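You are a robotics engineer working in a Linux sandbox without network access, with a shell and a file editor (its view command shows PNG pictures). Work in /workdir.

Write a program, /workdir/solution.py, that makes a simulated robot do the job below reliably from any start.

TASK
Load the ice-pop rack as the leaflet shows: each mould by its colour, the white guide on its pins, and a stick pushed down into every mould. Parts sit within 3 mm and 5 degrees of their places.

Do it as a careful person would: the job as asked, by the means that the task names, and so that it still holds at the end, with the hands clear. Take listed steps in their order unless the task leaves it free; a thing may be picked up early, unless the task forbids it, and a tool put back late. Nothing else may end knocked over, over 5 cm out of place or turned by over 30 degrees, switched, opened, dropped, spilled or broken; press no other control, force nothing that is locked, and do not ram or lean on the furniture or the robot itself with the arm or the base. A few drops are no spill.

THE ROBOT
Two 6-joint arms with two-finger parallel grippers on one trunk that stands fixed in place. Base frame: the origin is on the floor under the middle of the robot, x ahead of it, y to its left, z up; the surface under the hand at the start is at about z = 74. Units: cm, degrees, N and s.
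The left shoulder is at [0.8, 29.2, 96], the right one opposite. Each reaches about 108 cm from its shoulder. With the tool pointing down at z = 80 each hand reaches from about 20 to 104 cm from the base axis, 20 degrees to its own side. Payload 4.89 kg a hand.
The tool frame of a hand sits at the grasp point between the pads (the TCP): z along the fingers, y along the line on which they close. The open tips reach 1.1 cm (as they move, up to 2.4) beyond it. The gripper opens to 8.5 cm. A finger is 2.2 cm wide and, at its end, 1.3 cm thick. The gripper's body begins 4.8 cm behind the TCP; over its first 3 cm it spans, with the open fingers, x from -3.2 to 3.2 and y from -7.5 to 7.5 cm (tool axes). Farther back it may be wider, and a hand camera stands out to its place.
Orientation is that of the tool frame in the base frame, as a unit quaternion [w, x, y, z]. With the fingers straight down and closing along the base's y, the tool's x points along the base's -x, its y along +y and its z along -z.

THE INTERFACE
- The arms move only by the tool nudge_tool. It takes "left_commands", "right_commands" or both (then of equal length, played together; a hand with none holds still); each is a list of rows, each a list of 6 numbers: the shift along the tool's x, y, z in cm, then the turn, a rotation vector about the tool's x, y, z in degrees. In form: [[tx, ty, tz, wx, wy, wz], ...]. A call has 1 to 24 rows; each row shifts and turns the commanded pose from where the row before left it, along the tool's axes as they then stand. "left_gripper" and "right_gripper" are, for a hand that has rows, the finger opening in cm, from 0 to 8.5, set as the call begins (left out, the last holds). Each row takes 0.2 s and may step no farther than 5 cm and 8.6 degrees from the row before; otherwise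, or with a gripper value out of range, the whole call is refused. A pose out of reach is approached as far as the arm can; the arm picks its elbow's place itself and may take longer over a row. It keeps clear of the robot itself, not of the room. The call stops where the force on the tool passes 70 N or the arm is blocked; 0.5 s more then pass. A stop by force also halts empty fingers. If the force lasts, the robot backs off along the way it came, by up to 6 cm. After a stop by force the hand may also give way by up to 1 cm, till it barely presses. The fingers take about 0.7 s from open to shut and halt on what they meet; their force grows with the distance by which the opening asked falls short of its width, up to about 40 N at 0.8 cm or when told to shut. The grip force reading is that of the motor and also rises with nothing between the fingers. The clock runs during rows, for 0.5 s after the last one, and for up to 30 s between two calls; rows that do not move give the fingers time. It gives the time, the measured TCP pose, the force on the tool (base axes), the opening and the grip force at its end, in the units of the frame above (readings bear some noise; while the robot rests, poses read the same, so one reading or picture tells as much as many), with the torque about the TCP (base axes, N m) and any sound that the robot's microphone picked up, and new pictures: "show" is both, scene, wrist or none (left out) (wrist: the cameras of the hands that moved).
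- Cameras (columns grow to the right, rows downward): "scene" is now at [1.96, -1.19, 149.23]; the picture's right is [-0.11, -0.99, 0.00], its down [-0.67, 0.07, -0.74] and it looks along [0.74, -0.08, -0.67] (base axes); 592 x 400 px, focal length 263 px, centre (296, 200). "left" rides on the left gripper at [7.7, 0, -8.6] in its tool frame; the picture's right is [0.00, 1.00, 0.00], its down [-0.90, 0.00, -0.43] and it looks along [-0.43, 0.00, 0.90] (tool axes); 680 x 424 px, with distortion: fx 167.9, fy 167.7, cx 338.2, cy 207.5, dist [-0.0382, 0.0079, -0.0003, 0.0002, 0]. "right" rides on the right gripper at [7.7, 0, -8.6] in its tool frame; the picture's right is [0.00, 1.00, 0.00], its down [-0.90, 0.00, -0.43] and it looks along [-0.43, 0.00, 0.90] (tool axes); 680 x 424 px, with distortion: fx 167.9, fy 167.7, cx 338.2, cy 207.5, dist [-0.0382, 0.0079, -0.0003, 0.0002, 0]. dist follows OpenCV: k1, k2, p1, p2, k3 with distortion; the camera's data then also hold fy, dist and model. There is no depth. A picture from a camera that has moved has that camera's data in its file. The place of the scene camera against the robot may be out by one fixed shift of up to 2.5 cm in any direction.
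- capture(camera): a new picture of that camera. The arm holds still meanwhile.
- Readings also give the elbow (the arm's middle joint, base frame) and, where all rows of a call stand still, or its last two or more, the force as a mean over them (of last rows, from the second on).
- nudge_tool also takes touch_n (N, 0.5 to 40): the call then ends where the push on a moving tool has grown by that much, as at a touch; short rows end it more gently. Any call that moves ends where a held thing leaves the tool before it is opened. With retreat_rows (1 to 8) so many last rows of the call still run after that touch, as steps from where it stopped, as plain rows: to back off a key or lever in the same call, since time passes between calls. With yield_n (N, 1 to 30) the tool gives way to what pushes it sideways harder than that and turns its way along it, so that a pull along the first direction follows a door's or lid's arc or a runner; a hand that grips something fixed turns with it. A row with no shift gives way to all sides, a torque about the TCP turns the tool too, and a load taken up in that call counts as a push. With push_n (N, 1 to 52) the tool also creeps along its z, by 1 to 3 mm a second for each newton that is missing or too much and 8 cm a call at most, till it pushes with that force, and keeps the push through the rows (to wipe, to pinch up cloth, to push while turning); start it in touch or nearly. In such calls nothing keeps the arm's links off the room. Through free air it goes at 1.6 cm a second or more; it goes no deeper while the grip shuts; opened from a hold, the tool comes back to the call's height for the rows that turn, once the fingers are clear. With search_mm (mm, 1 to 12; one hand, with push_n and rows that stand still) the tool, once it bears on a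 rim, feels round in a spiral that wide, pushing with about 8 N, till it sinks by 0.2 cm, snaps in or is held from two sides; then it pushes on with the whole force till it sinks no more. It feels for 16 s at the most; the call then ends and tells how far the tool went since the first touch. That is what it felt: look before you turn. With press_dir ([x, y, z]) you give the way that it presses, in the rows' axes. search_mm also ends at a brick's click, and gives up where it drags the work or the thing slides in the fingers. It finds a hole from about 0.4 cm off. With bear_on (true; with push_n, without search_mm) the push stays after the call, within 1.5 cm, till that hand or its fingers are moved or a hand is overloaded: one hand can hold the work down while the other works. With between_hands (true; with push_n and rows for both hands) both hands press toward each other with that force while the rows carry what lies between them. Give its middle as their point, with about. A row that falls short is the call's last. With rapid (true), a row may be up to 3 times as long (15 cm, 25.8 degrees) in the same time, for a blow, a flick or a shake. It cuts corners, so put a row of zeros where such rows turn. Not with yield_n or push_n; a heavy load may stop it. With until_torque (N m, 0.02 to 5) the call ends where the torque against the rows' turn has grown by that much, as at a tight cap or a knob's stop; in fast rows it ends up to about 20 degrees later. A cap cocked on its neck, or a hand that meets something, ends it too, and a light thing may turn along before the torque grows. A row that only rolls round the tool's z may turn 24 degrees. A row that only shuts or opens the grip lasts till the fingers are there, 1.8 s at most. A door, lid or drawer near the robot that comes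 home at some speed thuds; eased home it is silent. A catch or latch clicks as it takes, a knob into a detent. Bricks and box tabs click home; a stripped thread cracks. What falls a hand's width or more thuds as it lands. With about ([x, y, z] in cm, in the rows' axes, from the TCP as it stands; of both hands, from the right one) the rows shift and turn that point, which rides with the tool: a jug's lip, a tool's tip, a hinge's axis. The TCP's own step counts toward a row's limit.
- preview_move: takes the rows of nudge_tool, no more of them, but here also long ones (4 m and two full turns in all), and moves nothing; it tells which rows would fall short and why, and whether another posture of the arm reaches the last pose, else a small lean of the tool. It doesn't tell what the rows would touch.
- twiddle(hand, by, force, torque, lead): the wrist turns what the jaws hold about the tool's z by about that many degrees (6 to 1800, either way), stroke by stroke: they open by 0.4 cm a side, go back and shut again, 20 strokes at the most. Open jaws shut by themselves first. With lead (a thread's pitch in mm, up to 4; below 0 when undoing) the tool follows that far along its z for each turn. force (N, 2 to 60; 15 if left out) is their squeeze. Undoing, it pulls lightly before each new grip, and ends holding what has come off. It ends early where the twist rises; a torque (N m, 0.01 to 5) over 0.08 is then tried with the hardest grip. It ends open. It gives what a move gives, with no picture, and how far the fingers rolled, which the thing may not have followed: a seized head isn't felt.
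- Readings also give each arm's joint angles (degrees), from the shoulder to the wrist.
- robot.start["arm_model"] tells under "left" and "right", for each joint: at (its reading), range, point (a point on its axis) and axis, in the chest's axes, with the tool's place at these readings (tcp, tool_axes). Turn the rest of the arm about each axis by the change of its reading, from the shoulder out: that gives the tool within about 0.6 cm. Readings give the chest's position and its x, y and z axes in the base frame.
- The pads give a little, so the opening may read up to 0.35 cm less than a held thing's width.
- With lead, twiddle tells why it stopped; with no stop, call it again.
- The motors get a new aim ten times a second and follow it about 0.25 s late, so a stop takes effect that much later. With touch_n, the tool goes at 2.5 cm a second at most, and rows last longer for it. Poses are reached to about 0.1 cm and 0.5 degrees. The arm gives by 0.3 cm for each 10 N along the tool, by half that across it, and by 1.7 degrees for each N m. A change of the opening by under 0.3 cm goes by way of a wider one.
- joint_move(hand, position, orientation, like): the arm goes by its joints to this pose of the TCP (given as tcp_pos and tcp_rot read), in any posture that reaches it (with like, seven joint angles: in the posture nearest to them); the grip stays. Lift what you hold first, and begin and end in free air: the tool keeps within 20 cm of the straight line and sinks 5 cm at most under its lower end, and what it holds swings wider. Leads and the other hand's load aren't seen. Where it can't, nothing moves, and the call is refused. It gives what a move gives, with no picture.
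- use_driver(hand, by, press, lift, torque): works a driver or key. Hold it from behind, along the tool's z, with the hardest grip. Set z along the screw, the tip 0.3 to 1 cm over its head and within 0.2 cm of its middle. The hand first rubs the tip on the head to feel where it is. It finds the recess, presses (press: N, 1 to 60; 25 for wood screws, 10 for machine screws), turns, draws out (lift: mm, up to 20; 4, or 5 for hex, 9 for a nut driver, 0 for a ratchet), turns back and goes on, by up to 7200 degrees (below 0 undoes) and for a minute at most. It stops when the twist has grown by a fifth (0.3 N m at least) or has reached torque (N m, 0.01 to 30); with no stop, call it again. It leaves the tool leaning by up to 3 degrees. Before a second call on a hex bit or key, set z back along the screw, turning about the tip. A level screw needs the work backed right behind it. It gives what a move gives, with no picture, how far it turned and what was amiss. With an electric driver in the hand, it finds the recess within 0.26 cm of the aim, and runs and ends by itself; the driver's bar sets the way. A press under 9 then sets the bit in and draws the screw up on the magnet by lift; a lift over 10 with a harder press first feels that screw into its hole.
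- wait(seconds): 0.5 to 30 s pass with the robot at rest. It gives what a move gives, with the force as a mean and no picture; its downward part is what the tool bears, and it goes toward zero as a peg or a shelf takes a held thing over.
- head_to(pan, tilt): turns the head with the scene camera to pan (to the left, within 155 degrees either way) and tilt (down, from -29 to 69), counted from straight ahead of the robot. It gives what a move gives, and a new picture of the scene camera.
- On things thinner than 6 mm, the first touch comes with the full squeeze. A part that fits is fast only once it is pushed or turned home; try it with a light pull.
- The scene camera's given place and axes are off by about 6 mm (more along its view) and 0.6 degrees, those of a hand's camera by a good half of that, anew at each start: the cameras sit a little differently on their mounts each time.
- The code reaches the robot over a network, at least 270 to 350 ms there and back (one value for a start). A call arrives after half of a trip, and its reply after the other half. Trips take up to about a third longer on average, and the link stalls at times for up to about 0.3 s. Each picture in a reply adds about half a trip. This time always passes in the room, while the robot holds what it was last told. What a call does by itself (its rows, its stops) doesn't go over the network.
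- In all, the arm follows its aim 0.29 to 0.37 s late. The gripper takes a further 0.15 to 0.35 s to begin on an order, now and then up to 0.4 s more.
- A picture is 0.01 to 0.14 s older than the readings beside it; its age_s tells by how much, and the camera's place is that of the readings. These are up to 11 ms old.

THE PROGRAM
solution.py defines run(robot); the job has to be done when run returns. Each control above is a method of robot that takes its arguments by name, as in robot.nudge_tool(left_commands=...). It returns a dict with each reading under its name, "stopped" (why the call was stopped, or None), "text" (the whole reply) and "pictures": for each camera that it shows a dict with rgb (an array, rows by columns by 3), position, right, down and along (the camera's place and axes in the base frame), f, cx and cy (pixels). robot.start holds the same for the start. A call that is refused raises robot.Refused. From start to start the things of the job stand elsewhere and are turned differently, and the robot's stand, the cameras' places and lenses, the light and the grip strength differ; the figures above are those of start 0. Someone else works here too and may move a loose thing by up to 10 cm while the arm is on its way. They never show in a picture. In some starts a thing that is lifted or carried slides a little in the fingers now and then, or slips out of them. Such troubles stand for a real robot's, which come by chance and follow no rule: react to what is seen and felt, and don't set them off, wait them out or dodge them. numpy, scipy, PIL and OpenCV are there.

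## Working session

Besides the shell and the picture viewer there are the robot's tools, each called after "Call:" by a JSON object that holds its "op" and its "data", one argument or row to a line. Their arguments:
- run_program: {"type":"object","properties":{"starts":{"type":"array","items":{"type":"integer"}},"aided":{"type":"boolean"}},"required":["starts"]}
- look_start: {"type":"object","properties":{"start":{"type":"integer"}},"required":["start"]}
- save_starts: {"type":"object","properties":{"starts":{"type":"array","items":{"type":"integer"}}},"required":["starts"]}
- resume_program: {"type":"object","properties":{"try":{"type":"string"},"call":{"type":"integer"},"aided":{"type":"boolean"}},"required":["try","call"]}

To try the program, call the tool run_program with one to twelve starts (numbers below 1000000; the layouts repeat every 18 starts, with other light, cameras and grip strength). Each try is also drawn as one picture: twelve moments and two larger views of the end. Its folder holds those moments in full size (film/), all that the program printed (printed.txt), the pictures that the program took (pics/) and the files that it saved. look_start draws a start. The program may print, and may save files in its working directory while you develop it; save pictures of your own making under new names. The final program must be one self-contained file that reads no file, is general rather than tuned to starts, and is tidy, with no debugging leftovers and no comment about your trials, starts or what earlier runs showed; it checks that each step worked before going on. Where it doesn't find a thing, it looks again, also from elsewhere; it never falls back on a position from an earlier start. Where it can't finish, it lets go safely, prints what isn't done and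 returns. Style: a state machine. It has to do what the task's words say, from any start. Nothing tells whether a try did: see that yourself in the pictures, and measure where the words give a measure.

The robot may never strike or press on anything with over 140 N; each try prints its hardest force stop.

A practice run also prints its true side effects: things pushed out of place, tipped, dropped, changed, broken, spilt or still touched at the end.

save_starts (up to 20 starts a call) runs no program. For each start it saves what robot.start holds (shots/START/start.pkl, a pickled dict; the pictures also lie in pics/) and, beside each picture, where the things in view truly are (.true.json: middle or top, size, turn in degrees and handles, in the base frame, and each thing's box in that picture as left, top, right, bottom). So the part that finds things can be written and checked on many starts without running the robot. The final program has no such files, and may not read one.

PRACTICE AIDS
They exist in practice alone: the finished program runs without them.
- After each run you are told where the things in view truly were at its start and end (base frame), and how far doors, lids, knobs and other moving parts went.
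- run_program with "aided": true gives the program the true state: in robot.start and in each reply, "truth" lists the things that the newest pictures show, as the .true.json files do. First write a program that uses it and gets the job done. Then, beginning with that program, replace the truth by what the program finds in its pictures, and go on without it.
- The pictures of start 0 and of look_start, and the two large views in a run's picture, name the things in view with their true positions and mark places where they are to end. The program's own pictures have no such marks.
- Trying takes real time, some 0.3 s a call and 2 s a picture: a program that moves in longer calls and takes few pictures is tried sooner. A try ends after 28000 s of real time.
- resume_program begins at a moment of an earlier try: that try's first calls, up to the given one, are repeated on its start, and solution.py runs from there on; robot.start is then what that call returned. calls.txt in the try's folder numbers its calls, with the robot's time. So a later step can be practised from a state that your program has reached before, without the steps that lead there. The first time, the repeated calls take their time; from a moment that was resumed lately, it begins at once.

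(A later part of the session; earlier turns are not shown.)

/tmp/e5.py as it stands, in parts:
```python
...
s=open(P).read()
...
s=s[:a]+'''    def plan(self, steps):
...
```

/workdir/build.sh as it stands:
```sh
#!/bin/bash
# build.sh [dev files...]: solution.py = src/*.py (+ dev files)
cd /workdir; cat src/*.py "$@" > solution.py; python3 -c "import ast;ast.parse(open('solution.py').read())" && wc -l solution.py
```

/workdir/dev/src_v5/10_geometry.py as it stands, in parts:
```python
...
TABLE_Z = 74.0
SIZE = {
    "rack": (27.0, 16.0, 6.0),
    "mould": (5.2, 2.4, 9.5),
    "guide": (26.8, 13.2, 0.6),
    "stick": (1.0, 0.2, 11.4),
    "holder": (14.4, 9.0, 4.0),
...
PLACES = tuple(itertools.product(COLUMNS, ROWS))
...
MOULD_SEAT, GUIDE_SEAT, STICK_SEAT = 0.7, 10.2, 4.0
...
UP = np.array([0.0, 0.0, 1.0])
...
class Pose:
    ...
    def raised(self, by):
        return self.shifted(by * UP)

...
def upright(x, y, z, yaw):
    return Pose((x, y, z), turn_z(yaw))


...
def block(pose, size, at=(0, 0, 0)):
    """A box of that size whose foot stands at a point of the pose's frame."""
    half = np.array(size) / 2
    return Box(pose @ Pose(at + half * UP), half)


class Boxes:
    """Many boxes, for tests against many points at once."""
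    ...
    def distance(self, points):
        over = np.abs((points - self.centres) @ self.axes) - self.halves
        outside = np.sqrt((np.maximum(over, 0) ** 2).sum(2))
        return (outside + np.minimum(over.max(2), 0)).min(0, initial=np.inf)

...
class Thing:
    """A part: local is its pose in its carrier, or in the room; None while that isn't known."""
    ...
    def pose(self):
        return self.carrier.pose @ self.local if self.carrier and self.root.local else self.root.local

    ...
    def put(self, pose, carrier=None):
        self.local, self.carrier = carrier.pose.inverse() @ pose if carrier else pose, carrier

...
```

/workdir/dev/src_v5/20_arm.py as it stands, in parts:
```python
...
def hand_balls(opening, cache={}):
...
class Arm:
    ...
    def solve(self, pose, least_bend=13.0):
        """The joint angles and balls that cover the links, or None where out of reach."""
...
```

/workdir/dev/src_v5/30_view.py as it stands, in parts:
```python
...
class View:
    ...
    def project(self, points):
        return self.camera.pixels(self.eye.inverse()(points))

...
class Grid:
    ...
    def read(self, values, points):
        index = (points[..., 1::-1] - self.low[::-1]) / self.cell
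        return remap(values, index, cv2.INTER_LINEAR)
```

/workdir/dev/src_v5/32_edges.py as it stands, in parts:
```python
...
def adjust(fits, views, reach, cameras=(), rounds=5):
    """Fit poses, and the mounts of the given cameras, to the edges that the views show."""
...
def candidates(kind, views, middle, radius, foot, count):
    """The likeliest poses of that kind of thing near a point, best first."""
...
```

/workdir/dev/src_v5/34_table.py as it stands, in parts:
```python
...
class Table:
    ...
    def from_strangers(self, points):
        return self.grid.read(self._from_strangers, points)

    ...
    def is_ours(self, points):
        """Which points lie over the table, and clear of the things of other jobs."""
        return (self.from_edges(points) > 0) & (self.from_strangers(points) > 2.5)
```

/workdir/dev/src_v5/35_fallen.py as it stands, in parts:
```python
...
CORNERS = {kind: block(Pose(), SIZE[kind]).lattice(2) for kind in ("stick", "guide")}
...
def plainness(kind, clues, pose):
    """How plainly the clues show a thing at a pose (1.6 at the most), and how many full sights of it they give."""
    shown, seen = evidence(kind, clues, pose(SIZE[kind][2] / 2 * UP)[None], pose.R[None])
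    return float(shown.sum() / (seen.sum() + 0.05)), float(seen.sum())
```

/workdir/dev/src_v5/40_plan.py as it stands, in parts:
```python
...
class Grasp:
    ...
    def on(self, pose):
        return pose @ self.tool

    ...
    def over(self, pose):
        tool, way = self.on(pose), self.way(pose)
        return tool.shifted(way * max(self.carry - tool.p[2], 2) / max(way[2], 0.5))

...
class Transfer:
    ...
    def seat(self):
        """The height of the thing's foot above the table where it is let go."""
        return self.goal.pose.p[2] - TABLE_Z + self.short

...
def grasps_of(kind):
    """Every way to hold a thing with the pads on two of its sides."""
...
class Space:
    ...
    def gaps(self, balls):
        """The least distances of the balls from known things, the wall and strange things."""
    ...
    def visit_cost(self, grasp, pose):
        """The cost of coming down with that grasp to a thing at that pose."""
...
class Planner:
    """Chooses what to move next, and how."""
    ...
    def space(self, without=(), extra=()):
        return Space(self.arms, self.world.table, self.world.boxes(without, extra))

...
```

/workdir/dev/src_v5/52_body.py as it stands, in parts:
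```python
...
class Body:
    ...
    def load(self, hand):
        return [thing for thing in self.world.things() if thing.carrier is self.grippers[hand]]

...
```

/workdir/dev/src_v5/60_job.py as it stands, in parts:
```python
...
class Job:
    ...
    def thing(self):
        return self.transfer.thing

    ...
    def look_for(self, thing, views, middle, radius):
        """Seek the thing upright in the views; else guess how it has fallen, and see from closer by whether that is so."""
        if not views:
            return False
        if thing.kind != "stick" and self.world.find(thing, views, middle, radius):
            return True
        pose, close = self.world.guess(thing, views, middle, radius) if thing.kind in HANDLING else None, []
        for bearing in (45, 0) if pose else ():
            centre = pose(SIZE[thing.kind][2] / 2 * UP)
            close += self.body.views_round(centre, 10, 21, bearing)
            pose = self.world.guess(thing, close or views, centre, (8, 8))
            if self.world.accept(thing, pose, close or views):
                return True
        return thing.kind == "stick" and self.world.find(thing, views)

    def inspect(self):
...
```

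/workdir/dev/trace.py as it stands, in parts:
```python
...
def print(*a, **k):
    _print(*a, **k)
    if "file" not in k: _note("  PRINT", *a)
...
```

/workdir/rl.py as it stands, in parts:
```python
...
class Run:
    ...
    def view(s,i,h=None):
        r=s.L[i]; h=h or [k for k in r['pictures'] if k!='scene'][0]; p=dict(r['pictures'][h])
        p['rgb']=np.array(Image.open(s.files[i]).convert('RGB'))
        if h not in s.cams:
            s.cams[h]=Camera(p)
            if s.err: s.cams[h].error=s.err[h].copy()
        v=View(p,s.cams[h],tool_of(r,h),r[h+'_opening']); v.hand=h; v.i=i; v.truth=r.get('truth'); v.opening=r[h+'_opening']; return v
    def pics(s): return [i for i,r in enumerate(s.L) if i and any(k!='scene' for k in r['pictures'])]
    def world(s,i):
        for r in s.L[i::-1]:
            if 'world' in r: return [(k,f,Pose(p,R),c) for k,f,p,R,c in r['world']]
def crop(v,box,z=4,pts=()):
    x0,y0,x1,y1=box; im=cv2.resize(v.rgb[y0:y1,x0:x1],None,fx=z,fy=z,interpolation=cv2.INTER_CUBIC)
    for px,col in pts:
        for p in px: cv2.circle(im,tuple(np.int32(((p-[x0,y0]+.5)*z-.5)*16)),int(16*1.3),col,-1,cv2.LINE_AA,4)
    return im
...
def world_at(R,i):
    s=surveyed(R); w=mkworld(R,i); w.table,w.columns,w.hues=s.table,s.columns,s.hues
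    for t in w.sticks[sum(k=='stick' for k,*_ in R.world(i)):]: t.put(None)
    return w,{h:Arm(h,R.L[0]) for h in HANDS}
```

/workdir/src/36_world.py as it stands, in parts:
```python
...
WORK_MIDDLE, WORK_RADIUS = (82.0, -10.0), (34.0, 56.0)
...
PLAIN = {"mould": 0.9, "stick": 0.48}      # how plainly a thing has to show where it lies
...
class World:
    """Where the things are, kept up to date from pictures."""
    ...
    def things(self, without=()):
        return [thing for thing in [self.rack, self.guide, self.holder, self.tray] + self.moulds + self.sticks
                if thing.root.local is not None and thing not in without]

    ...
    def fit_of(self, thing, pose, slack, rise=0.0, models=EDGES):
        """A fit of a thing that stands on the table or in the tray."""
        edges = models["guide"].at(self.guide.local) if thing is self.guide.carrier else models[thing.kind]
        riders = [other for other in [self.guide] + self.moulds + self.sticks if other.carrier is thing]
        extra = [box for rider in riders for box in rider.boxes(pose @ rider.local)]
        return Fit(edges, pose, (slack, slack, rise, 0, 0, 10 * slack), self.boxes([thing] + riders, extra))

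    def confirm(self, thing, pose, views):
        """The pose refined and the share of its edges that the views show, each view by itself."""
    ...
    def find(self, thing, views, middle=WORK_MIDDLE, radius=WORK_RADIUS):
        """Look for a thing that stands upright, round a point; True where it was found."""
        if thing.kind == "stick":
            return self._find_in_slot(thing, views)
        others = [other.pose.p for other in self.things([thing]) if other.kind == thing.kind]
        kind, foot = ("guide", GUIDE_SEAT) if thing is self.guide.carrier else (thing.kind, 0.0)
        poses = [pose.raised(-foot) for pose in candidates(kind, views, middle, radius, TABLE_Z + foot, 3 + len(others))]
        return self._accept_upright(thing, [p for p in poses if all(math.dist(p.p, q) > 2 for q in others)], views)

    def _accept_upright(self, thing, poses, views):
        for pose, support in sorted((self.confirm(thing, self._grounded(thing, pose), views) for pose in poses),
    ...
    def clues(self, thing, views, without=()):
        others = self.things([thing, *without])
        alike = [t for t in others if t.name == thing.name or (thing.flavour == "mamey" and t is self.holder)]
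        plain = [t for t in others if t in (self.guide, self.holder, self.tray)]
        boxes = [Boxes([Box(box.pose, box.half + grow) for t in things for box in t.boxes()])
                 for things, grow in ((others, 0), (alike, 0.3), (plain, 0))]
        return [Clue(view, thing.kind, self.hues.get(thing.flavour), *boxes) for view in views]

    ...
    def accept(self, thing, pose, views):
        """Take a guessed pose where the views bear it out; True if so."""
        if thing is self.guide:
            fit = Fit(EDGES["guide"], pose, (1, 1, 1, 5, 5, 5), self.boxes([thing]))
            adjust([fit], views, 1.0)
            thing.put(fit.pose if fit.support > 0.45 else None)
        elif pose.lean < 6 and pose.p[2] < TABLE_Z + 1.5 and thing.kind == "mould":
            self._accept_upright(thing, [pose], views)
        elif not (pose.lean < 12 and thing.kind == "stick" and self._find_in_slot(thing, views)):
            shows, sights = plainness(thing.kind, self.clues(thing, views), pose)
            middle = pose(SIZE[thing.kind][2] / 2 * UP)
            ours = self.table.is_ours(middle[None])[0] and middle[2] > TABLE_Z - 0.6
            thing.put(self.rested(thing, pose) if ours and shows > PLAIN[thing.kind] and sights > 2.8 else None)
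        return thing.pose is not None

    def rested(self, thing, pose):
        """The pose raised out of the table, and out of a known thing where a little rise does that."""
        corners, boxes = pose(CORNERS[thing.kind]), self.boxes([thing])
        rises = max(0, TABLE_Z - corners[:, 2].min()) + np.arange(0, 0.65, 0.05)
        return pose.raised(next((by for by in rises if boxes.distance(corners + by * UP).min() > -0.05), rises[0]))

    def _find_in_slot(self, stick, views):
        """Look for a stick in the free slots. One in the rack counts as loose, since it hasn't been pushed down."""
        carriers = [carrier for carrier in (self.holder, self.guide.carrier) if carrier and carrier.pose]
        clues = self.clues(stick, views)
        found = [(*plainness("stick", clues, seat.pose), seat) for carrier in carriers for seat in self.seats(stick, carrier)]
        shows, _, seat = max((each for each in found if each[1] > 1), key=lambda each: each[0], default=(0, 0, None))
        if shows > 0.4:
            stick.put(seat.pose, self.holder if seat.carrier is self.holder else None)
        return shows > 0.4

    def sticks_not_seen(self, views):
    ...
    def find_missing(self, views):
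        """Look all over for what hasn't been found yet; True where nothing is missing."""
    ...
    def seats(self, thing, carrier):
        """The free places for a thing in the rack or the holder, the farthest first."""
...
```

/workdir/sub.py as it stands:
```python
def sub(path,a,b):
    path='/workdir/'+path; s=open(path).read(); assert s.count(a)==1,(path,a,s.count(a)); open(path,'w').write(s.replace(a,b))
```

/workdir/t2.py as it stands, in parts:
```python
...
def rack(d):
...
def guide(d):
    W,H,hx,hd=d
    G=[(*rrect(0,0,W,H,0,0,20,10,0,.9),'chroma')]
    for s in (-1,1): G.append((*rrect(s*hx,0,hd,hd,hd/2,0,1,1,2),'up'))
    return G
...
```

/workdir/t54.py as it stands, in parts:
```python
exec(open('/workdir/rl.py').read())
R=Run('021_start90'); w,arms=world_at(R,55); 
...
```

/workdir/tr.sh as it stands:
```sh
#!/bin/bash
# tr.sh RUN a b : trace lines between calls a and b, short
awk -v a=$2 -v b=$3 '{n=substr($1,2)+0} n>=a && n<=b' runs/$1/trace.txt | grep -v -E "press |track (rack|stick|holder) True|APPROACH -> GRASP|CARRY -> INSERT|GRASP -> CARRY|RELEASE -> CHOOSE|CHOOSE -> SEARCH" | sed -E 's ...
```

```bash
cd /workdir; ./tr.sh 023_start11 0 999 170 | grep -B6 -A9 -E "No way"; ./tr.sh 023_start11 0 999 170 | grep -A26 -E "left the fingers" | grep -v "track stick"; ./tr.sh 023_start9 0 999 170 | grep -B6 -A7 "wasn't gripped"; for s in 101 12 1; do ./tr.sh 023_start$s 0 999 170 | grep -B1 -A7 "left the fingers" | grep -E "STOP|accept|find|APPROACH"; done; python3 -c "
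from PIL import Image
a=[Image.open(f'/workdir/runs/023_start{s}/film.png').crop((0,600,1280,1000)) for s in (101,11)]
im=Image.new('RGB',(1280,800)); im.paste(a[0],(0,0)); im.paste(a[1],(0,400)); im.save('/tmp/a.png')"
```

```text
[148 488] track pineapple mould True 1.00/61 err [-0.07 0.06 0.03] lean 0.0/0 dyaw -0.6
[151 494] track pineapple mould True 0.71/62 err [-0.04 0.09 0.03] lean 0.0/0 dyaw -0.8
[156 510] track_held pineapple mould True 0.93/44 err [-0.11 0.08 0.09] lean 0.2/1 dyaw -0.0 local [-2.93 0.09 8.99]
[158 515] track_held pineapple mould True 0.91/44 err [-0.12 0.14 0.1 ] lean 0.8/1 dyaw -0.5 local [-2.8 0.08 8.96]
[164 530] INSERT -> RELEASE 0.2 
[166 535] stands pineapple mould True 0.95/61 err [-0.08 0.14 0.05] lean 0.0/0 dyaw -0.2
[166 535] PRINT No way was found to move the guide.
[166 535] CHOOSE -> CHOOSE 3.2 
[170 549] find guide True 0.99/109 1.00/67 err [-0.02 0.01 0. ] lean 0.0/0 dyaw -0.4
[170 549] SEARCH -> CHOOSE 2.1 
[170 549] CHOOSE -> APPROACH 2.1 guide at [ 94.38 -26.19 74. ] right w4.0 grip 2.4 short 0 tilt -0 yaw -0 cost 13.7 goal rack [ 0. 0. 10.2] lean 0
[171 555] track guide True 0.99/124 err [-0.03 0.03 -0. ] lean 0.0/0 dyaw -0.4
[172 559] track guide True 0.99/115 err [-0. 0.02 -0. ] lean 0.0/0 dyaw -0.4
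[175 565] track guide True 0.82/96 err [ 0. 0.05 -0. ] lean 0.0/0 dyaw -0.4
[179 576] track_held guide True 0.99/79 err [-0.07 0.06 0.01] lean 0.2/0 dyaw -0.1 local [0.02 0.04 3.52]
[179 576] track rack None 1.00/42 err [ 0.05 0.07 -0. ] lean 0.0/0 dyaw -0.2
[320 975] PRINT The stick left the fingers.
[320 975] GRASP -> CHOOSE 0.2 
[324 985] guess stick 4 [107.24 -22.44 74.44] [-0.14 0.99 0. ] [0.42 4. ] err [10.74 22.56 -5.96] lean 89.9/2 dyaw 18.2
[328 1016] guess stick 4 [107.03 -20.46 74.36] [ 0.13 -0.99 0. ] [0.34 4. ] err [10.53 24.54 -6.04] lean 89.8/2 dyaw 17.6
[328 1016] accept stick False 
[332 1049] guess stick 8 [101.86 -17.14 74.11] [-0.02 -1. 0. ] [0.39 8. ] err [ 5.36 27.86 -6.29] lean 89.9/2 dyaw 9.0
[332 1049] accept stick False 
[332 1049] find stick False 
[347 1128] guess stick 12 [90.4 -0.9 77.48] [-0.04 -1. 0. ] [0.38 9.92] err [ 9.4 19.7 -6.22] lean 90.0/0 dyaw -2.9
[352 1175] guess stick 4 [89.81 4.79 79.67] [-0.19 -0.86 0.47] [0.69 4. ] err [ 8.81 25.39 -4.03] lean 62.2/0 dyaw -12.7
[352 1175] accept stick True err [ 8.81 25.39 -4.03] lean 62.2/0 dyaw -12.7
[352 1175] SEARCH -> CHOOSE 189.8 
[352 1175] CHOOSE -> APPROACH 21.4 stick at [90.92 9.71 77.01] right w0 grip 5.700000000000001 LOW short 0 tilt -16 yaw 20 cost 10.4 goal None [75.31 13.22 77.01] lean 62
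[357 1223] reach True above plan -1.23 touched False [ 0. -0.8 0.6]
[357 1223] GRASP -> DRAG 0.0 
[361 1236] PRINT The stick had to be dragged.
[361 1236] DRAG -> CHOOSE 0.0 
[366 1252] guess stick 4 [89.62 -3.98 78.5 ] [0.04 1. 0. ] [0.74 3.35] err [-6.88 41.02 -1.9 ] lean 89.7/2 dyaw 8.0
[371 1291] guess stick 4 [86.89 2.14 86.64] [-0.27 -0.63 0.73] [0.54 4. ] err [ 5.89 22.74 2.94] lean 43.5/0 dyaw -22.8
[371 1291] accept stick True err [ 5.89 22.74 2.94] lean 43.5/0 dyaw -22.8
[371 1291] SEARCH -> CHOOSE 43.7 
[371 1291] CHOOSE -> APPROACH 0.7 stick at [88.41 5.76 82.5 ] right w0.2 grip 10.4 short 0 tilt -0 yaw -23 cost 0.0 goal rack [8.25 3.4 4. ] lean 0
[373 1319] PRINT The stick isn't where it was.
[373 1319] APPROACH -> CHOOSE 1.2 
[379 1341] guess stick 4 [95.92 1.11 83.59] [-0.64 0.13 0.75] [0.66 4. ] err [14.92 21.71 -0.11] lean 41.1/0 dyaw -11.2
[385 1384] guess stick 4 [105.19 -6.5 73.92] [-0.15 0.99 0.01] [0.7 4. ] err [ 8.69 38.5 -6.48] lean 89.5/2 dyaw 18.9
[163 521] INSERT -> RELEASE 0.2 
[165 526] stands pineapple mould True 0.97/63 err [-0.1 -0.12 0.05] lean 0.0/0 dyaw -0.2
[165 526] CHOOSE -> APPROACH 2.0 guide at [ 83.38 -15.01 74. ] right w4.0 grip 2.4 short 0 tilt -0 yaw -2 cost 0.0 goal rack [ 0. 0. 10.2] lean 0
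[167 538] track guide True 0.98/124 err [-0.05 -0.14 0. ] lean 0.0/0 dyaw -0.5
[168 542] track guide True 1.00/111 err [-0.02 -0.12 -0. ] lean 0.0/0 dyaw -0.5
[170 547] reach False above plan 0.27 touched True [0.6 0.1 0.6]
[171 549] PRINT The guide wasn't gripped.
[171 549] GRASP -> CHOOSE 0.0 
[177 572] find guide True 0.98/124 1.00/124 err [ 0. -0.13 0. ] lean 0.0/0 dyaw -0.2
[177 572] SEARCH -> CHOOSE 2.4 
[177 572] CHOOSE -> APPROACH 2.3 guide at [ 83.6 -21.43 74. ] right w4.0 grip 2.4 short 0 tilt -15 yaw -3 cost 1.6 goal rack [ 0. 0. 10.2] lean 0
[178 579] track guide True 0.98/102 err [-0. -0.11 -0. ] lean 0.0/0 dyaw -0.3
[179 583] track guide True 1.00/100 err [ 0.01 -0.12 -0. ] lean 0.0/0 dyaw -0.2
[182 589] track guide True 0.96/91 err [ 0.02 -0.14 -0. ] lean 0.0/0 dyaw -0.2
[321 965] STOP stopped in row 11 (right hand): the held thing left the tool [] [ 94.19 -55.83 101.82] F [0. 0.2 0.1] 0.0
[331 1013] accept stick True err [-0.06 0.05 0. ] lean 0.0/0 dyaw 4.5
[331 1013] CHOOSE -> APPROACH 0.1 stick at [ 94.64 -55.95 74.7 ] right w0.2 grip 10.4 short 0 tilt 25 yaw -10 cost 3.4 goal rack [8.25 3.4 4. ] lean 0
[292 886] STOP stopped in row 8 (right hand): the held thing left the tool; [] [ 61.43 -48.2 94.72] F [ 1. -1.1 -0.5] 0.02
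[302 931] accept stick True err [0.09 0.07 0. ] lean 0.0/0 dyaw -1.4
[302 931] CHOOSE -> APPROACH 0.4 stick at [ 61.39 -48.13 74.7 ] right w0.2 grip 10.4 short 0 tilt -0 yaw -10 cost 0.0 goal rack [2.75 3.4 4. ] lean 0
[85 304] STOP stopped in row 16 (left hand): the held thing left the tool; [] [ 71.87 -19.28 88.6 ] F [-0.6 -0.4 -0.4] 0.0
[92 325] find lime mould True 0.90/42 1.00/42 err [0.08 0.06 0.05] lean 0.0/0 dyaw -0.1
[92 325] CHOOSE -> APPROACH 1.1 lime mould at [ 72.08 -19.14 74.7 ] right w2.4 grip 9.1 short 0 tilt -0 yaw 6 cost 0.0 goal rack [2.75 3.4 0.7 ] lean 0
```

View /tmp/a.png

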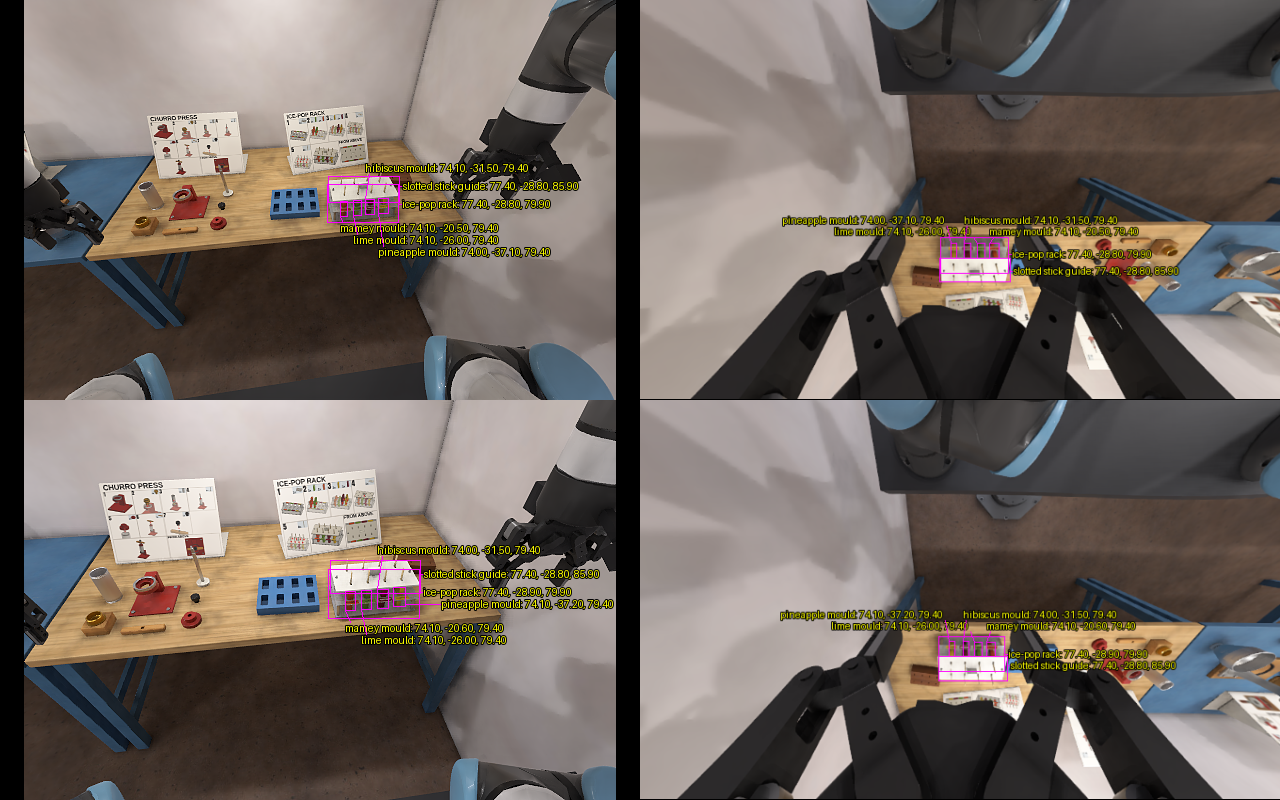

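```bash
cd /workdir; export OMP_NUM_THREADS=1; ./build.sh >/dev/null; ./tr.sh 023_start11 384 400 170 | grep -v "track stick";  cat > t55.py <<'E'
exec(open('/workdir/rl.py').read())
R=Run('023_start11'); w,arms=world_at(R,320); st=Thing('stick')
print([ (t.local.p.round(1),t.carrier.kind) for t in w.sticks if t.pose and t.carrier is w.holder])
for a,b in ((321,324),(333,347),(380,392)):
    vs=[R.view(j) for j in R.pics() if a<=j<=b]; cl=w.clues(st,vs)
    print(a,b,len(vs),[(s.local.p[:2].round(1).tolist(),np.round(plainness('stick',cl,s.pose),2).tolist()) for s in w.seats(st,w.holder)])
vs=[R.view(j) for j in R.pics() if 321<=j<=324]; ims=[];l=[]
for v,c in zip(vs,w.clues(st,vs)):
    x,y=np.int32(v.project(w.holder.pose([6*UP]))[0]); x=np.clip(x,80,600); y=np.clip(y,70,354)
    ims.append(crop(v,(x-80,y-70,x+80,y+70),2)); l.append(cv2.resize(np.uint8(127+127*c.like[y-70:y+70,x-80:x+80]),None,fx=2,fy=2)[...,None].repeat(3,2))
Image.fromarray(np.vstack([np.hstack(ims),np.hstack(l)])).save('/tmp/a.png')
w,arms=world_at(R,165); p=Planner(w,arms); s=p.space([w.guide])
for g in grasps_of('guide'):
    t=g.on(w.guide.pose); sol=arms[g.hand].solve(t)
    if sol and arms[g.hand].solve(g.over(w.guide.pose)):
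        b=hand_balls(g.opening); hg=s.gaps(np.c_[t(b[:,:3]),b[:,3]]); ag=s.gaps(sol[1])
        if min(hg[0],ag[0]-.3)>-0.3 and min(hg[1],ag[1])>0.3: print(g.hand,round(g.cost,1),round(t.yaw),round(np.degrees(np.arctan2(-g.tool.R[2,0], -g.tool.R[2,2]))),np.round(hg,1),np.round(ag,1),sol[0].round(),round(s.visit_cost(g,w.guide.pose),1))
E
python3 t55.py
```

```text
[385 1384] guess stick 4 [105.19 -6.5 73.92] [-0.15 0.99 0.01] [0.7 4. ] err [ 8.69 38.5 -6.48] lean 89.5/2 dyaw 18.9
[385 1384] accept stick False 
[391 1430] guess stick 8 [105.19 -6.79 73.96] [-0.15 0.99 0. ] [0.64 8. ] err [24.19 13.81 -9.74] lean 90.0/0 dyaw 8.7
[391 1430] accept stick False 
[391 1430] find stick True err [ 0.08 -0.14 0. ] lean 0.0/2 dyaw -0.1
[391 1430] SEARCH -> CHOOSE 91.7 
[391 1430] CHOOSE -> APPROACH 0.1 stick at [ 96.58 -45.14 74.7 ] right w0.2 grip 10.4 short 0 tilt 15 yaw -10 cost 5.8 goal rack [8.25 3.4 4. ] lean 0
[400 1489] track_tip stick True err [ 0.04 0.04 -0.01] lean 0.3/0 dyaw -0.6 local [ 2.68 0.08 11.61]
[]
321 324 4 [([-5.4, -2.5], [-0.4, 2.85]), ([-1.8, -2.5], [-0.37, 2.82]), ([1.8, -2.5], [-0.37, 2.82]), ([5.4, -2.5], [0.19, 2.82]), ([-5.4, 2.5], [-0.38, 2.82]), ([-1.8, 2.5], [-0.39, 2.75]), ([1.8, 2.5], [-0.42, 2.75]), ([5.4, 2.5], [-0.36, 2.62])]
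333 347 12 [([-5.4, -2.5], [-0.4, 3.85]), ([-1.8, -2.5], [-0.36, 4.53]), ([1.8, -2.5], [-0.32, 5.12]), ([5.4, -2.5], [0.49, 5.72]), ([-5.4, 2.5], [-0.41, 3.77]), ([-1.8, 2.5], [-0.36, 3.4]), ([1.8, 2.5], [-0.42, 4.18]), ([5.4, 2.5], [-0.37, 4.9])]
380 392 9 [([-5.4, -2.5], [-0.39, 1.42]), ([-1.8, -2.5], [-0.42, 1.9]), ([1.8, -2.5], [-0.43, 3.05]), ([5.4, -2.5], [0.68, 4.1]), ([-5.4, 2.5], [-0.4, 0.9]), ([-1.8, 2.5], [-0.4, 1.23]), ([1.8, 2.5], [-0.4, 1.42]), ([5.4, 2.5], [-0.42, 2.3])]
```

View /tmp/a.png

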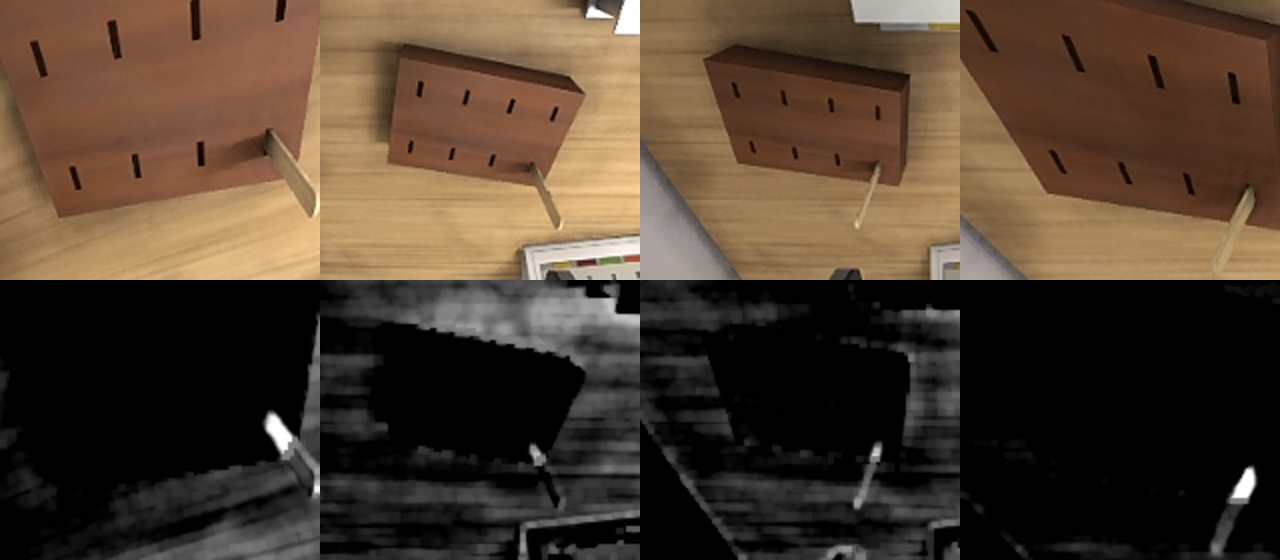

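```bash
cd /workdir; export OMP_NUM_THREADS=1; cat > t56.py <<'E'
exec(open('/workdir/rl.py').read())
R=Run('023_start11')
for i in (20,166,170):
    w,arms=world_at(R,i)
    if w.guide.pose is None: w.guide.put(next(p for k,f,p,c in R.world(160) if k=='guide'))
    p=Planner(w,arms); s=p.space([w.guide]); print(i,w.guide.pose.p.round(2),round(w.guide.pose.yaw,1),w.rack.pose.p.round(2),round(w.rack.pose.yaw,1))
    if i==20:
        loaded = [block(w.rack.pose @ upright(x, y, MOULD_SEAT, 90), SIZE["mould"]) for x, y in PLACES]; s=p.space([w.guide]+w.moulds,loaded)
    out=[]
    for g in grasps_of('guide'):
        t=g.on(w.guide.pose); sol=arms[g.hand].solve(t); so=arms[g.hand].solve(g.over(w.guide.pose))
        if sol:
            b=hand_balls(g.opening); hg=s.gaps(np.c_[t(b[:,:3]),b[:,3]]); ag=s.gaps(sol[1])
            if min(hg[1],ag[1])>0.3: out.append((round(min(hg[0],ag[0]-.3),2),g.hand,round(g.cost,1),round(t.yaw),round(np.degrees(np.arctan2(-g.tool.R[2,0], -g.tool.R[2,2]))),round(hg[0],1),round(ag[0],1),so and round(so[0][2]),round(s.visit_cost(g,w.guide.pose),1)))
    for o in sorted(out,key=lambda o:-o[0])[:7]: print('  ',*o)
E
python3 t56.py
```

```text
20 [ 76.02 -28.72  74.  ] 89.9 [ 77.41 -28.8   74.  ] 89.7
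   -3.53 right 12.2 90 55 -3.5 -2.5 83 inf
   -3.53 right 14.4 -90 -55 -3.5 -2.5 83 inf
   -3.55 left 11.0 156 -35 -3.6 4.0 38 inf
   -3.55 left 9.7 164 -35 -3.6 4.3 34 inf
   -3.55 left 8.3 172 -35 -3.6 4.5 29 inf
   -3.55 left 7.0 180 -35 -3.6 4.7 20 inf
   -3.55 left 11.6 156 -38 -3.5 4.0 41 inf
166 [ 76.02 -28.72  74.  ] 89.9 [ 77.45 -28.83  74.  ] 89.8
   -3.51 right 12.2 90 55 -3.5 -2.5 83 inf
   -3.51 right 14.4 -90 -55 -3.5 -2.5 83 inf
   -3.55 left 11.0 156 -35 -3.6 4.1 38 inf
   -3.55 left 9.7 164 -35 -3.6 4.3 34 inf
   -3.55 left 8.3 172 -35 -3.6 4.5 29 inf
   -3.55 left 7.0 180 -35 -3.6 4.7 20 inf
   -3.55 left 11.6 156 -38 -3.5 4.0 41 inf
170 [ 94.38 -26.19  74.  ] 89.6 [ 77.45 -28.83  74.  ] 89.8
   1.58 right 1.3 172 0 1.6 10.1 14 15.2
   1.58 right 2.7 164 0 1.6 10.1 14 14.6
   1.58 right 2.7 -164 0 1.6 10.1 14 14.9
   1.58 right 2.7 -16 0 1.6 10.1 14 13.7
   1.58 right 2.7 16 0 1.6 10.1 14 13.7
   1.48 right 1.7 172 -5 1.5 8.9 31 14.2
   1.48 right 3.1 164 -5 1.5 9.0 30 13.6
```

```bash
cd /workdir; export OMP_NUM_THREADS=1; sed -n 1,84p src/32_edges.py; grep -n "def candidates" -B45 -A45 src/32_edges.py | sed -n 1,100p
```

```text
# ---------------------------------------------------------------------------------- edges

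ANY, COLOUR, DARK_INSIDE, BROWN_INSIDE, VIVID_INSIDE, WHITE_INSIDE, WHITE_OUTSIDE, WHITE_LINE, DARK_LINE = range(9)


@dataclass
class Edges:
    """Points on a thing's edges, with the edge's direction, its outward side and its look.

    A point shows while the cosine of its outward side to the eye's bearing is within facing.
    """
    points: np.ndarray
    along: np.ndarray
    outward: np.ndarray
    looks: np.ndarray
    facing: np.ndarray

    def __add__(self, other):
        return Edges(*(np.concatenate(pair) for pair in zip(vars(self).values(), vars(other).values())))

    def at(self, pose):
        return replace(self, points=pose(self.points), along=self.along @ pose.R.T, outward=self.outward @ pose.R.T)

    def only(self, least, most):
        """These edges as part of an outline, which depends on where it is seen from."""
        return replace(self, facing=np.tile([least, most], (len(self.points), 1)))


def level_edges(points, outward, centres, z, look):
    points = np.array([[x + a, y + b, z] for x, y in centres for a, b in points])
    outward = unit(np.tile(np.c_[outward, np.zeros(len(outward))], (len(centres), 1)))
    return Edges(points, np.cross(outward, UP), outward, np.full(len(points), look), None).only(-2, 2)


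def oblong(size, z, look, counts, centres=((0, 0),), span=0.8):
    """The straight sides of rectangles; counts are the points on a long and on a short side."""
    points, outward = [], []
    for axis, side in itertools.product((0, 1), (-1, 1)):
        for t in np.linspace(-span, span, counts[axis]) if counts[axis] > 1 else [0] * counts[axis]:
            points.append(np.roll([t, side], axis) * np.array(size[:2]) / 2)
            outward.append(np.roll([0, side], axis))
    return level_edges(points, outward, centres, z, look)


def oval(size, z, look, count, centres=((0, 0),), power=2):
    """Ellipses or, with a higher power, their squarer kin; the points are evenly spread."""
    angles, half = np.linspace(0, 2 * np.pi, 400), np.array(size[:2]) / 2
    circle = np.c_[np.cos(angles), np.sin(angles)]
    curve = circle / (np.abs(circle) ** power).sum(1, keepdims=True) ** (1 / power)
    way = np.r_[0, np.linalg.norm(np.diff(curve * half, axis=0), axis=1).cumsum()]
    curve = curve[np.searchsorted(way, np.arange(count) * way[-1] / count)]
    return level_edges(curve * half, np.sign(curve) * np.abs(curve) ** (power - 1) / half, centres, z, look)


def block_outline(size, look):
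    """The outline of a block, as seen from above."""
    return (oblong(size, size[2], look, (22, 14), span=0.92).only(-1, -0.02)
            + oblong(size, 0, look, (22, 14), span=0.92).only(0.02, 1))


MOUNT_SPREAD = (0.25, 0.25, 0.45, 0.4, 0.4, 0.4)
LABELS = tuple(itertools.product(COLUMNS, (-LABEL_Y, LABEL_Y)))
TOP = {"rack": 5.97, "mould": 9.5, "guide": 0.6, "holder": 2.5, "tray": 2.5}
BLOCKS = ("holder", "tray")
SOCKET = (1.55, 0.75)
RIM = oval((5.07, 2.27), TOP["mould"], WHITE_LINE, 32, power=4)
RIM_CLOSE_UP = (oval((4.86, 2.06), 9.52, WHITE_OUTSIDE, 48, power=4)
                + oval(SIZE["mould"], RIM_FOOT, WHITE_INSIDE, 48, power=4).only(0.5, 1)
                + oblong(SOCKET, 9.33, DARK_INSIDE, (0, 4), span=0.5))
EDGES = {
    "rack": (oblong((2.42, 5.07), TOP["rack"], ANY, (2, 4), PLACES, 0.6)
             + oblong((4.4, 1.58), TOP["rack"], COLOUR, (4, 1), LABELS, 0.7)
             + oblong(SIZE["rack"], TOP["rack"], ANY, (0, 10), span=0.9)),
    "mould": RIM + oblong(SOCKET, 9.33, DARK_INSIDE, (3, 2), span=0.5),
    "guide": (oblong(SIZE["guide"], TOP["guide"], WHITE_INSIDE, (24, 14), span=0.92)
              + oblong((0, 1.2), 0.35, DARK_INSIDE, (1, 0), PLACES) + oblong((0, 1.2), 0.35, DARK_LINE, (0, 2), PLACES, 0.4)),
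    "holder": block_outline(SIZE["holder"], BROWN_INSIDE),
    "tray": block_outline(SIZE["tray"], COLOUR),
}
CLOSE_EDGES = {**EDGES, "mould": RIM_CLOSE_UP}
HELD_EDGES = {**EDGES, "mould": RIM_CLOSE_UP + oval(MOULD_FOOT, 0, VIVID_INSIDE, 72, power=4).only(0.5, 1)}


230-
231-
232-def edge_field(image):
233-    """The image's edges as doubled directions, of length 1 at the most."""
234-    slope = (cv2.Sobel(image, -1, 0, 1) + 1j * cv2.Sobel(image, -1, 1, 0)) / 8
235-    return ndimage.gaussian_filter((slope ** 2).sum(2) / ((np.abs(slope) ** 2).sum(2) + 6.0 ** 2), 0.7)
236-
237-
238-def stencil(grid, points, values):
239-    """The transform of values that are spread at points round the origin, for correlating."""
240-    image = np.zeros((len(grid.xs), len(grid.ys)), np.complex64)
241-    np.add.at(image, tuple(np.round(points[:, :2] / grid.cell).astype(int).T), values)
242-    return np.conj(fft.fft2(image)) / len(points)
243-
244-
245-def scan(kind, views, grid, foot):
246-    """How well the top of that kind of thing fits the views, for each yaw and cell."""
247-    points, size = grid.points(foot + TOP[kind]), np.array(SIZE[kind][:2])
248-    layers = []
249-    for view in views:
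250-        pixels = view.project(points)
251-        image, clear = cv2.GaussianBlur(view.colours(pixels), (0, 0), 0.7), view.clear(pixels)
252-        seen = cv2.blur(clear.astype(np.float32), (round(size[1] / grid.cell),) * 2)
253-        layers.append((fft.fft2(np.complex64(edge_field(image) * clear)), fft.fft2(np.float32(tint(kind, image))),
254-                       np.float32(np.minimum(view.sharpness(points), 7)) * seen ** 2))
255-    if kind == "mould":
256-        edges, yaws = RIM, np.arange(0, 180, 15)
257-        rings = [oval(ring, 0, ANY, 24) for ring in ((0.9, 0.2), (3.4, 1.6))]
258-    else:
259-        edges, yaws = EDGES[kind], np.arange(0, 180, 6 if kind in BLOCKS else 3)
260-        rings = [oblong(ring, 0, ANY, (30, 20)) for ring in (size - 1.5, size + 4)]
261-    slack = np.ones((2 * round(0.5 / grid.cell) + 1,) * 2, np.uint8)
262-    scores = np.zeros((len(yaws),) + points.shape[:2], np.float32)
263-    for k, yaw in enumerate(yaws):
264-        placed, inner, outer = (e.at(upright(0, 0, 0, yaw)) for e in [edges] + rings)
265-        outline = stencil(grid, placed.points, (placed.outward @ [1, 1j, 0]) ** 2)
266-        contrast = stencil(grid, inner.points, 1) - stencil(grid, outer.points, 1)
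267-        for lines, tints, weight in layers:
268-            score = np.clip(fft.ifft2(tints * contrast).real, 0, 1)
269-            if kind not in BLOCKS:
270-                score *= np.maximum(fft.ifft2(lines * outline).real, 0)
271-            scores[k] += weight * (0.8 * cv2.dilate(score, slack) + 0.2 * score)
272-    return yaws, scores / (sum(layer[2] for layer in layers) + 2)
273-
274-
275:def candidates(kind, views, middle, radius, foot, count):
276-    """The likeliest poses of that kind of thing near a point, best first."""
277-    cell = 0.2 if kind == "mould" else 1 / 3
278-    half = [cell * fft.next_fast_len(round(2 * (r + SIZE[kind][0] / 2) / cell)) / 2 for r in radius]
279-    grid = Grid(np.subtract(middle[:2], half), np.add(middle[:2], half) - cell / 2, cell)
280-    yaws, scores = scan(kind, views, grid, foot)
281-    best = scores.max(0) * (np.abs(grid.xs - middle[0]) <= radius[0])[:, None] * (np.abs(grid.ys - middle[1]) <= radius[1])
282-    found = []
283-    while len(found) < count and best.max() > 0.1:
284-        i, j = np.unravel_index(best.argmax(), best.shape)
285-        found.append(upright(grid.xs[i], grid.ys[j], foot, yaws[scores[:, i, j].argmax()]))
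286-        best[np.hypot(grid.xs[:, None] - grid.xs[i], grid.ys - grid.ys[j]) < 2.4] = 0
287-    return found
```

```bash
cd /workdir; export OMP_NUM_THREADS=1; ./tr.sh 023_start11 0 22 200; cat > t57.py <<'E'
exec(open('/workdir/rl.py').read())
R=Run('023_start11'); R.err=None; vs=[R.view(j) for j in R.pics()[:4]]; w=World()
print(w.find(w.rack,vs), w.rack.pose and w.rack.pose.p)
for pose in candidates('guide',vs,WORK_MIDDLE,WORK_RADIUS,TABLE_Z,3):
    p,s=w.confirm(w.guide,pose,vs); print(pose.p.round(1),round(pose.yaw),p.p.round(1),round(s,2))
    fits=[w.fit_of(w.guide,pose,2.0,rise=.4) for _ in vs]
    for f,v in zip(fits,vs): adjust([f],[v],.8); print('    ',round(f.support,2),f.sought)
Image.fromarray(np.vstack([np.hstack([v.rgb for v in vs[:2]]),np.hstack([v.rgb for v in vs[2:]])])).save('/tmp/a.png')
E
python3 t57.py
```

```text
[6 18] find rack True 0.96/196 1.00/196 err [-0.23 0.04 0. ] lean 0.0/0 dyaw -0.7
[6 18] find guide True 0.35/54 1.00/124 err [-18.62 -1.8 0. ] lean 0.0/0 dyaw -0.7
[6 18] find holder True 0.89/38 0.97/59 
[6 18] find tray True 1.00/41 1.00/58 
[15 68] SURVEY -> CHOOSE 34.9 {'left': array([ 0.12, -0.02, -0.01, -0.29, 0.06, 0.08]), 'right': array([ 0.13, 0.1 , -0.07, -0.13, 0.08, -0.44])}
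[15 68] CHOOSE -> APPROACH 4.0 mamey mould at [69.08 -1.1 73.96] right w2.4 grip 9.1 short 0 tilt -0 yaw 22 cost 0.0 goal rack [ 8.25 -3.4 0.7 ] lean 0
[17 99] track mamey mould True 1.00/63 err [-0.05 0.04 0.01] lean 0.0/0 dyaw -0.7
[18 104] track mamey mould True 0.94/63 err [-0.08 0.05 0.01] lean 0.0/0 dyaw -0.2
[21 110] track mamey mould True 0.57/63 err [-0.13 0.04 0.01] lean 0.0/0 dyaw -1.0
True [ 77.17 -28.86  74.  ]
[ 94.  -26.3  74. ] 90 [ 94.2 -26.4  74. ] 0.8
     0.35 54
     0.59 124
     0.99 84
     1.0 124
[ 76. -28.  74.] 90 [ 75.8 -28.   74. ] 0.84
     0.75 24
     0.0 14
     0.92 26
     1.0 3
[ 94. -31.  74.] 90 [ 94.1 -31.9  74. ] 0.34
     0.06 64
     0.13 124
     0.05 64
     0.72 124
```

View /tmp/a.png

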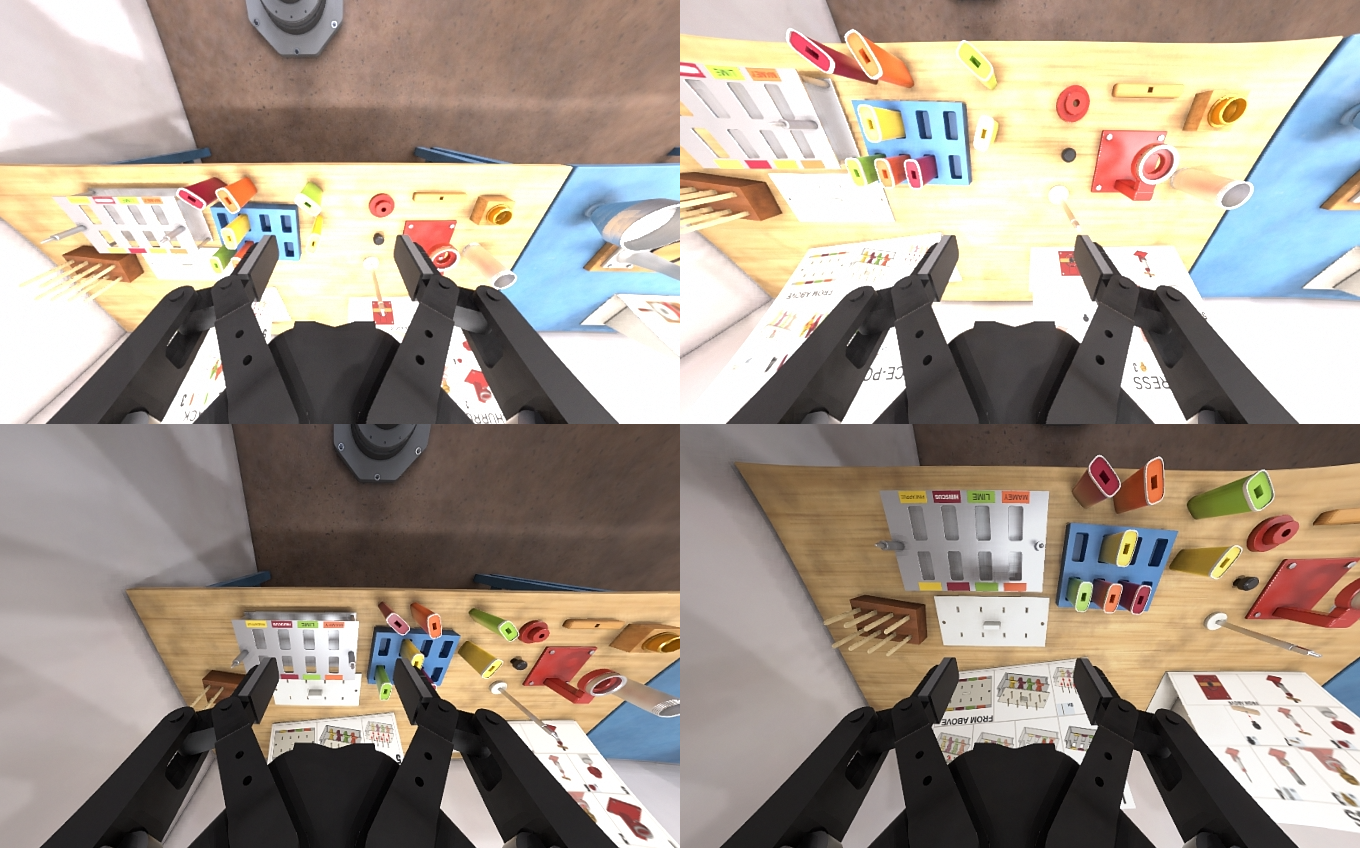

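```bash
cd /workdir; export OMP_NUM_THREADS=1; python3 - <<'E'
exec(open('/workdir/sub.py').read())
sub('src/36_world.py','''        if thing.kind == "stick":
            return self._find_in_slot(thing, views)
        others = [other.pose.p for other in self.things([thing]) if other.kind == thing.kind]
        kind, foot = ("guide", GUIDE_SEAT) if thing is self.guide.carrier else (thing.kind, 0.0)
        poses = [pose.raised(-foot) for pose in candidates(kind, views, middle, radius, TABLE_Z + foot, 3 + len(others))]
        return self._accept_upright(thing, [p for p in poses if all(math.dist(p.p, q) > 2 for q in others)], views)
''','''        if thing.kind == "stick":
            return self.find_in_slot(thing, views)
        rivals = [other for other in self.things([thing]) if (other.kind in PLAIN) == (thing.kind in PLAIN)]
        taken = Boxes([box for other in rivals for box in other.boxes()])
        kind, foot = ("guide", GUIDE_SEAT) if thing is self.guide.carrier else (thing.kind, 0.0)
        poses = [pose.raised(-foot) for pose in candidates(kind, views, middle, radius, TABLE_Z + foot, 3 + len(rivals))]
        return self._accept_upright(thing, [pose for pose in poses if taken.distance(pose([UP]))[0] > 0.8], views)
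''')
sub('src/36_world.py','''        elif not (pose.lean < 12 and thing.kind == "stick" and self._find_in_slot(thing, views)):
            shows, sights = plainness(thing.kind, self.clues(thing, views), pose)
            middle = pose(SIZE[thing.kind][2] / 2 * UP)
            ours = self.table.is_ours(middle[None])[0] and middle[2] > TABLE_Z - 0.6
            thing.put(self.rested(thing, pose) if ours and shows > PLAIN[thing.kind] and sights > 2.8 else None)
        return thing.pose is not None

    def rested(self, thing, pose):
        """The pose raised out of the table, and out of a known thing where a little rise does that."""
        corners, boxes = pose(CORNERS[thing.kind]), self.boxes([thing])
        rises = max(0, TABLE_Z - corners[:, 2].min()) + np.arange(0, 0.65, 0.05)
        return pose.raised(next((by for by in rises if boxes.distance(corners + by * UP).min() > -0.05), rises[0]))

    def _find_in_slot(self, stick, views):
''','''        elif not (pose.lean < 12 and thing.kind == "stick" and self.find_in_slot(thing, views, least=0.1)):
            shows, sights = plainness(thing.kind, self.clues(thing, views), pose)
            if shows > PLAIN[thing.kind] and sights > 2.8 and self._can_rest(thing, pose):
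                thing.put(self._rested(thing, pose))
        return thing.pose is not None

    def _can_rest(self, thing, pose):
        """Whether a pose lies over this job's part of the table, and neither under it nor in the air."""
        middle, balls = pose([SIZE[thing.kind][2] / 2 * UP]), thing.boxes(pose)[0].balls()
        gaps = np.minimum(self.boxes([thing]).distance(balls[:, :3]), balls[:, 2] - TABLE_Z) - balls[:, 3]
        borne = balls[gaps < 1.0, :3] @ pose.R[:, 2]
        return self.table.is_ours(middle)[0] and middle[0, 2] > TABLE_Z - 0.6 and len(borne) and np.ptp(borne) > 2.0

    def _rested(self, thing, pose):
        """The pose raised out of the table, and out of a known thing where a little rise does that."""
        corners, boxes = pose(CORNERS[thing.kind]), self.boxes([thing])
        rises = max(0, TABLE_Z - corners[:, 2].min()) + np.arange(0, 0.65, 0.05)
        return pose.raised(next((by for by in rises if boxes.distance(corners + by * UP).min() > -0.05), rises[0]))

    def find_in_slot(self, stick, views, least=0.4):
''')
sub('src/36_world.py','''        if shows > 0.4:
            stick.put(seat.pose, self.holder if seat.carrier is self.holder else None)
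        return shows > 0.4
''','''        if shows > least:
            stick.put(seat.pose, self.holder if seat.carrier is self.holder else None)
        return shows > least
''')
sub('src/60_job.py','''        if not views:
            return False
        if thing.kind != "stick" and self.world.find(thing, views, middle, radius):
            return True
''','''        if not views or self.world.find(thing, views, middle, radius):
            return bool(views)
''')
sub('src/60_job.py','''        return thing.kind == "stick" and self.world.find(thing, views)
''','''        return thing.kind == "stick" and self.world.find_in_slot(thing, views, least=0.1)
''')
E
./build.sh; python3 - <<'E'
exec(open('/workdir/rl.py').read())
C=pickle.load(open('cases.pkl','rb'))
for k,(w,t,a) in C.items():
    if t.kind!='guide' and not w._can_rest(t,t.pose):
        m=t.pose([SIZE[t.kind][2]/2*UP]); print(k,m.round(1),round(t.pose.lean),w.table.is_ours(m),w.table.from_strangers(m))
R=Run('023_start11'); w,_=world_at(R,352); t=[t for t in w.sticks if t.pose and t.pose.lean>20][0]; print(w._can_rest(t,t.pose))
R.err=None; vs=[R.view(j) for j in R.pics()[:4]]; w=World(); print(w.find_missing(vs),w.guide.pose.p)
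E
```

```text
2123 solution.py
m67/1016 [[ 71.1 -23.3  84.5]] 32 [ True] [27.06]
True
True [ 94.36 -26.21  74.  ]
```

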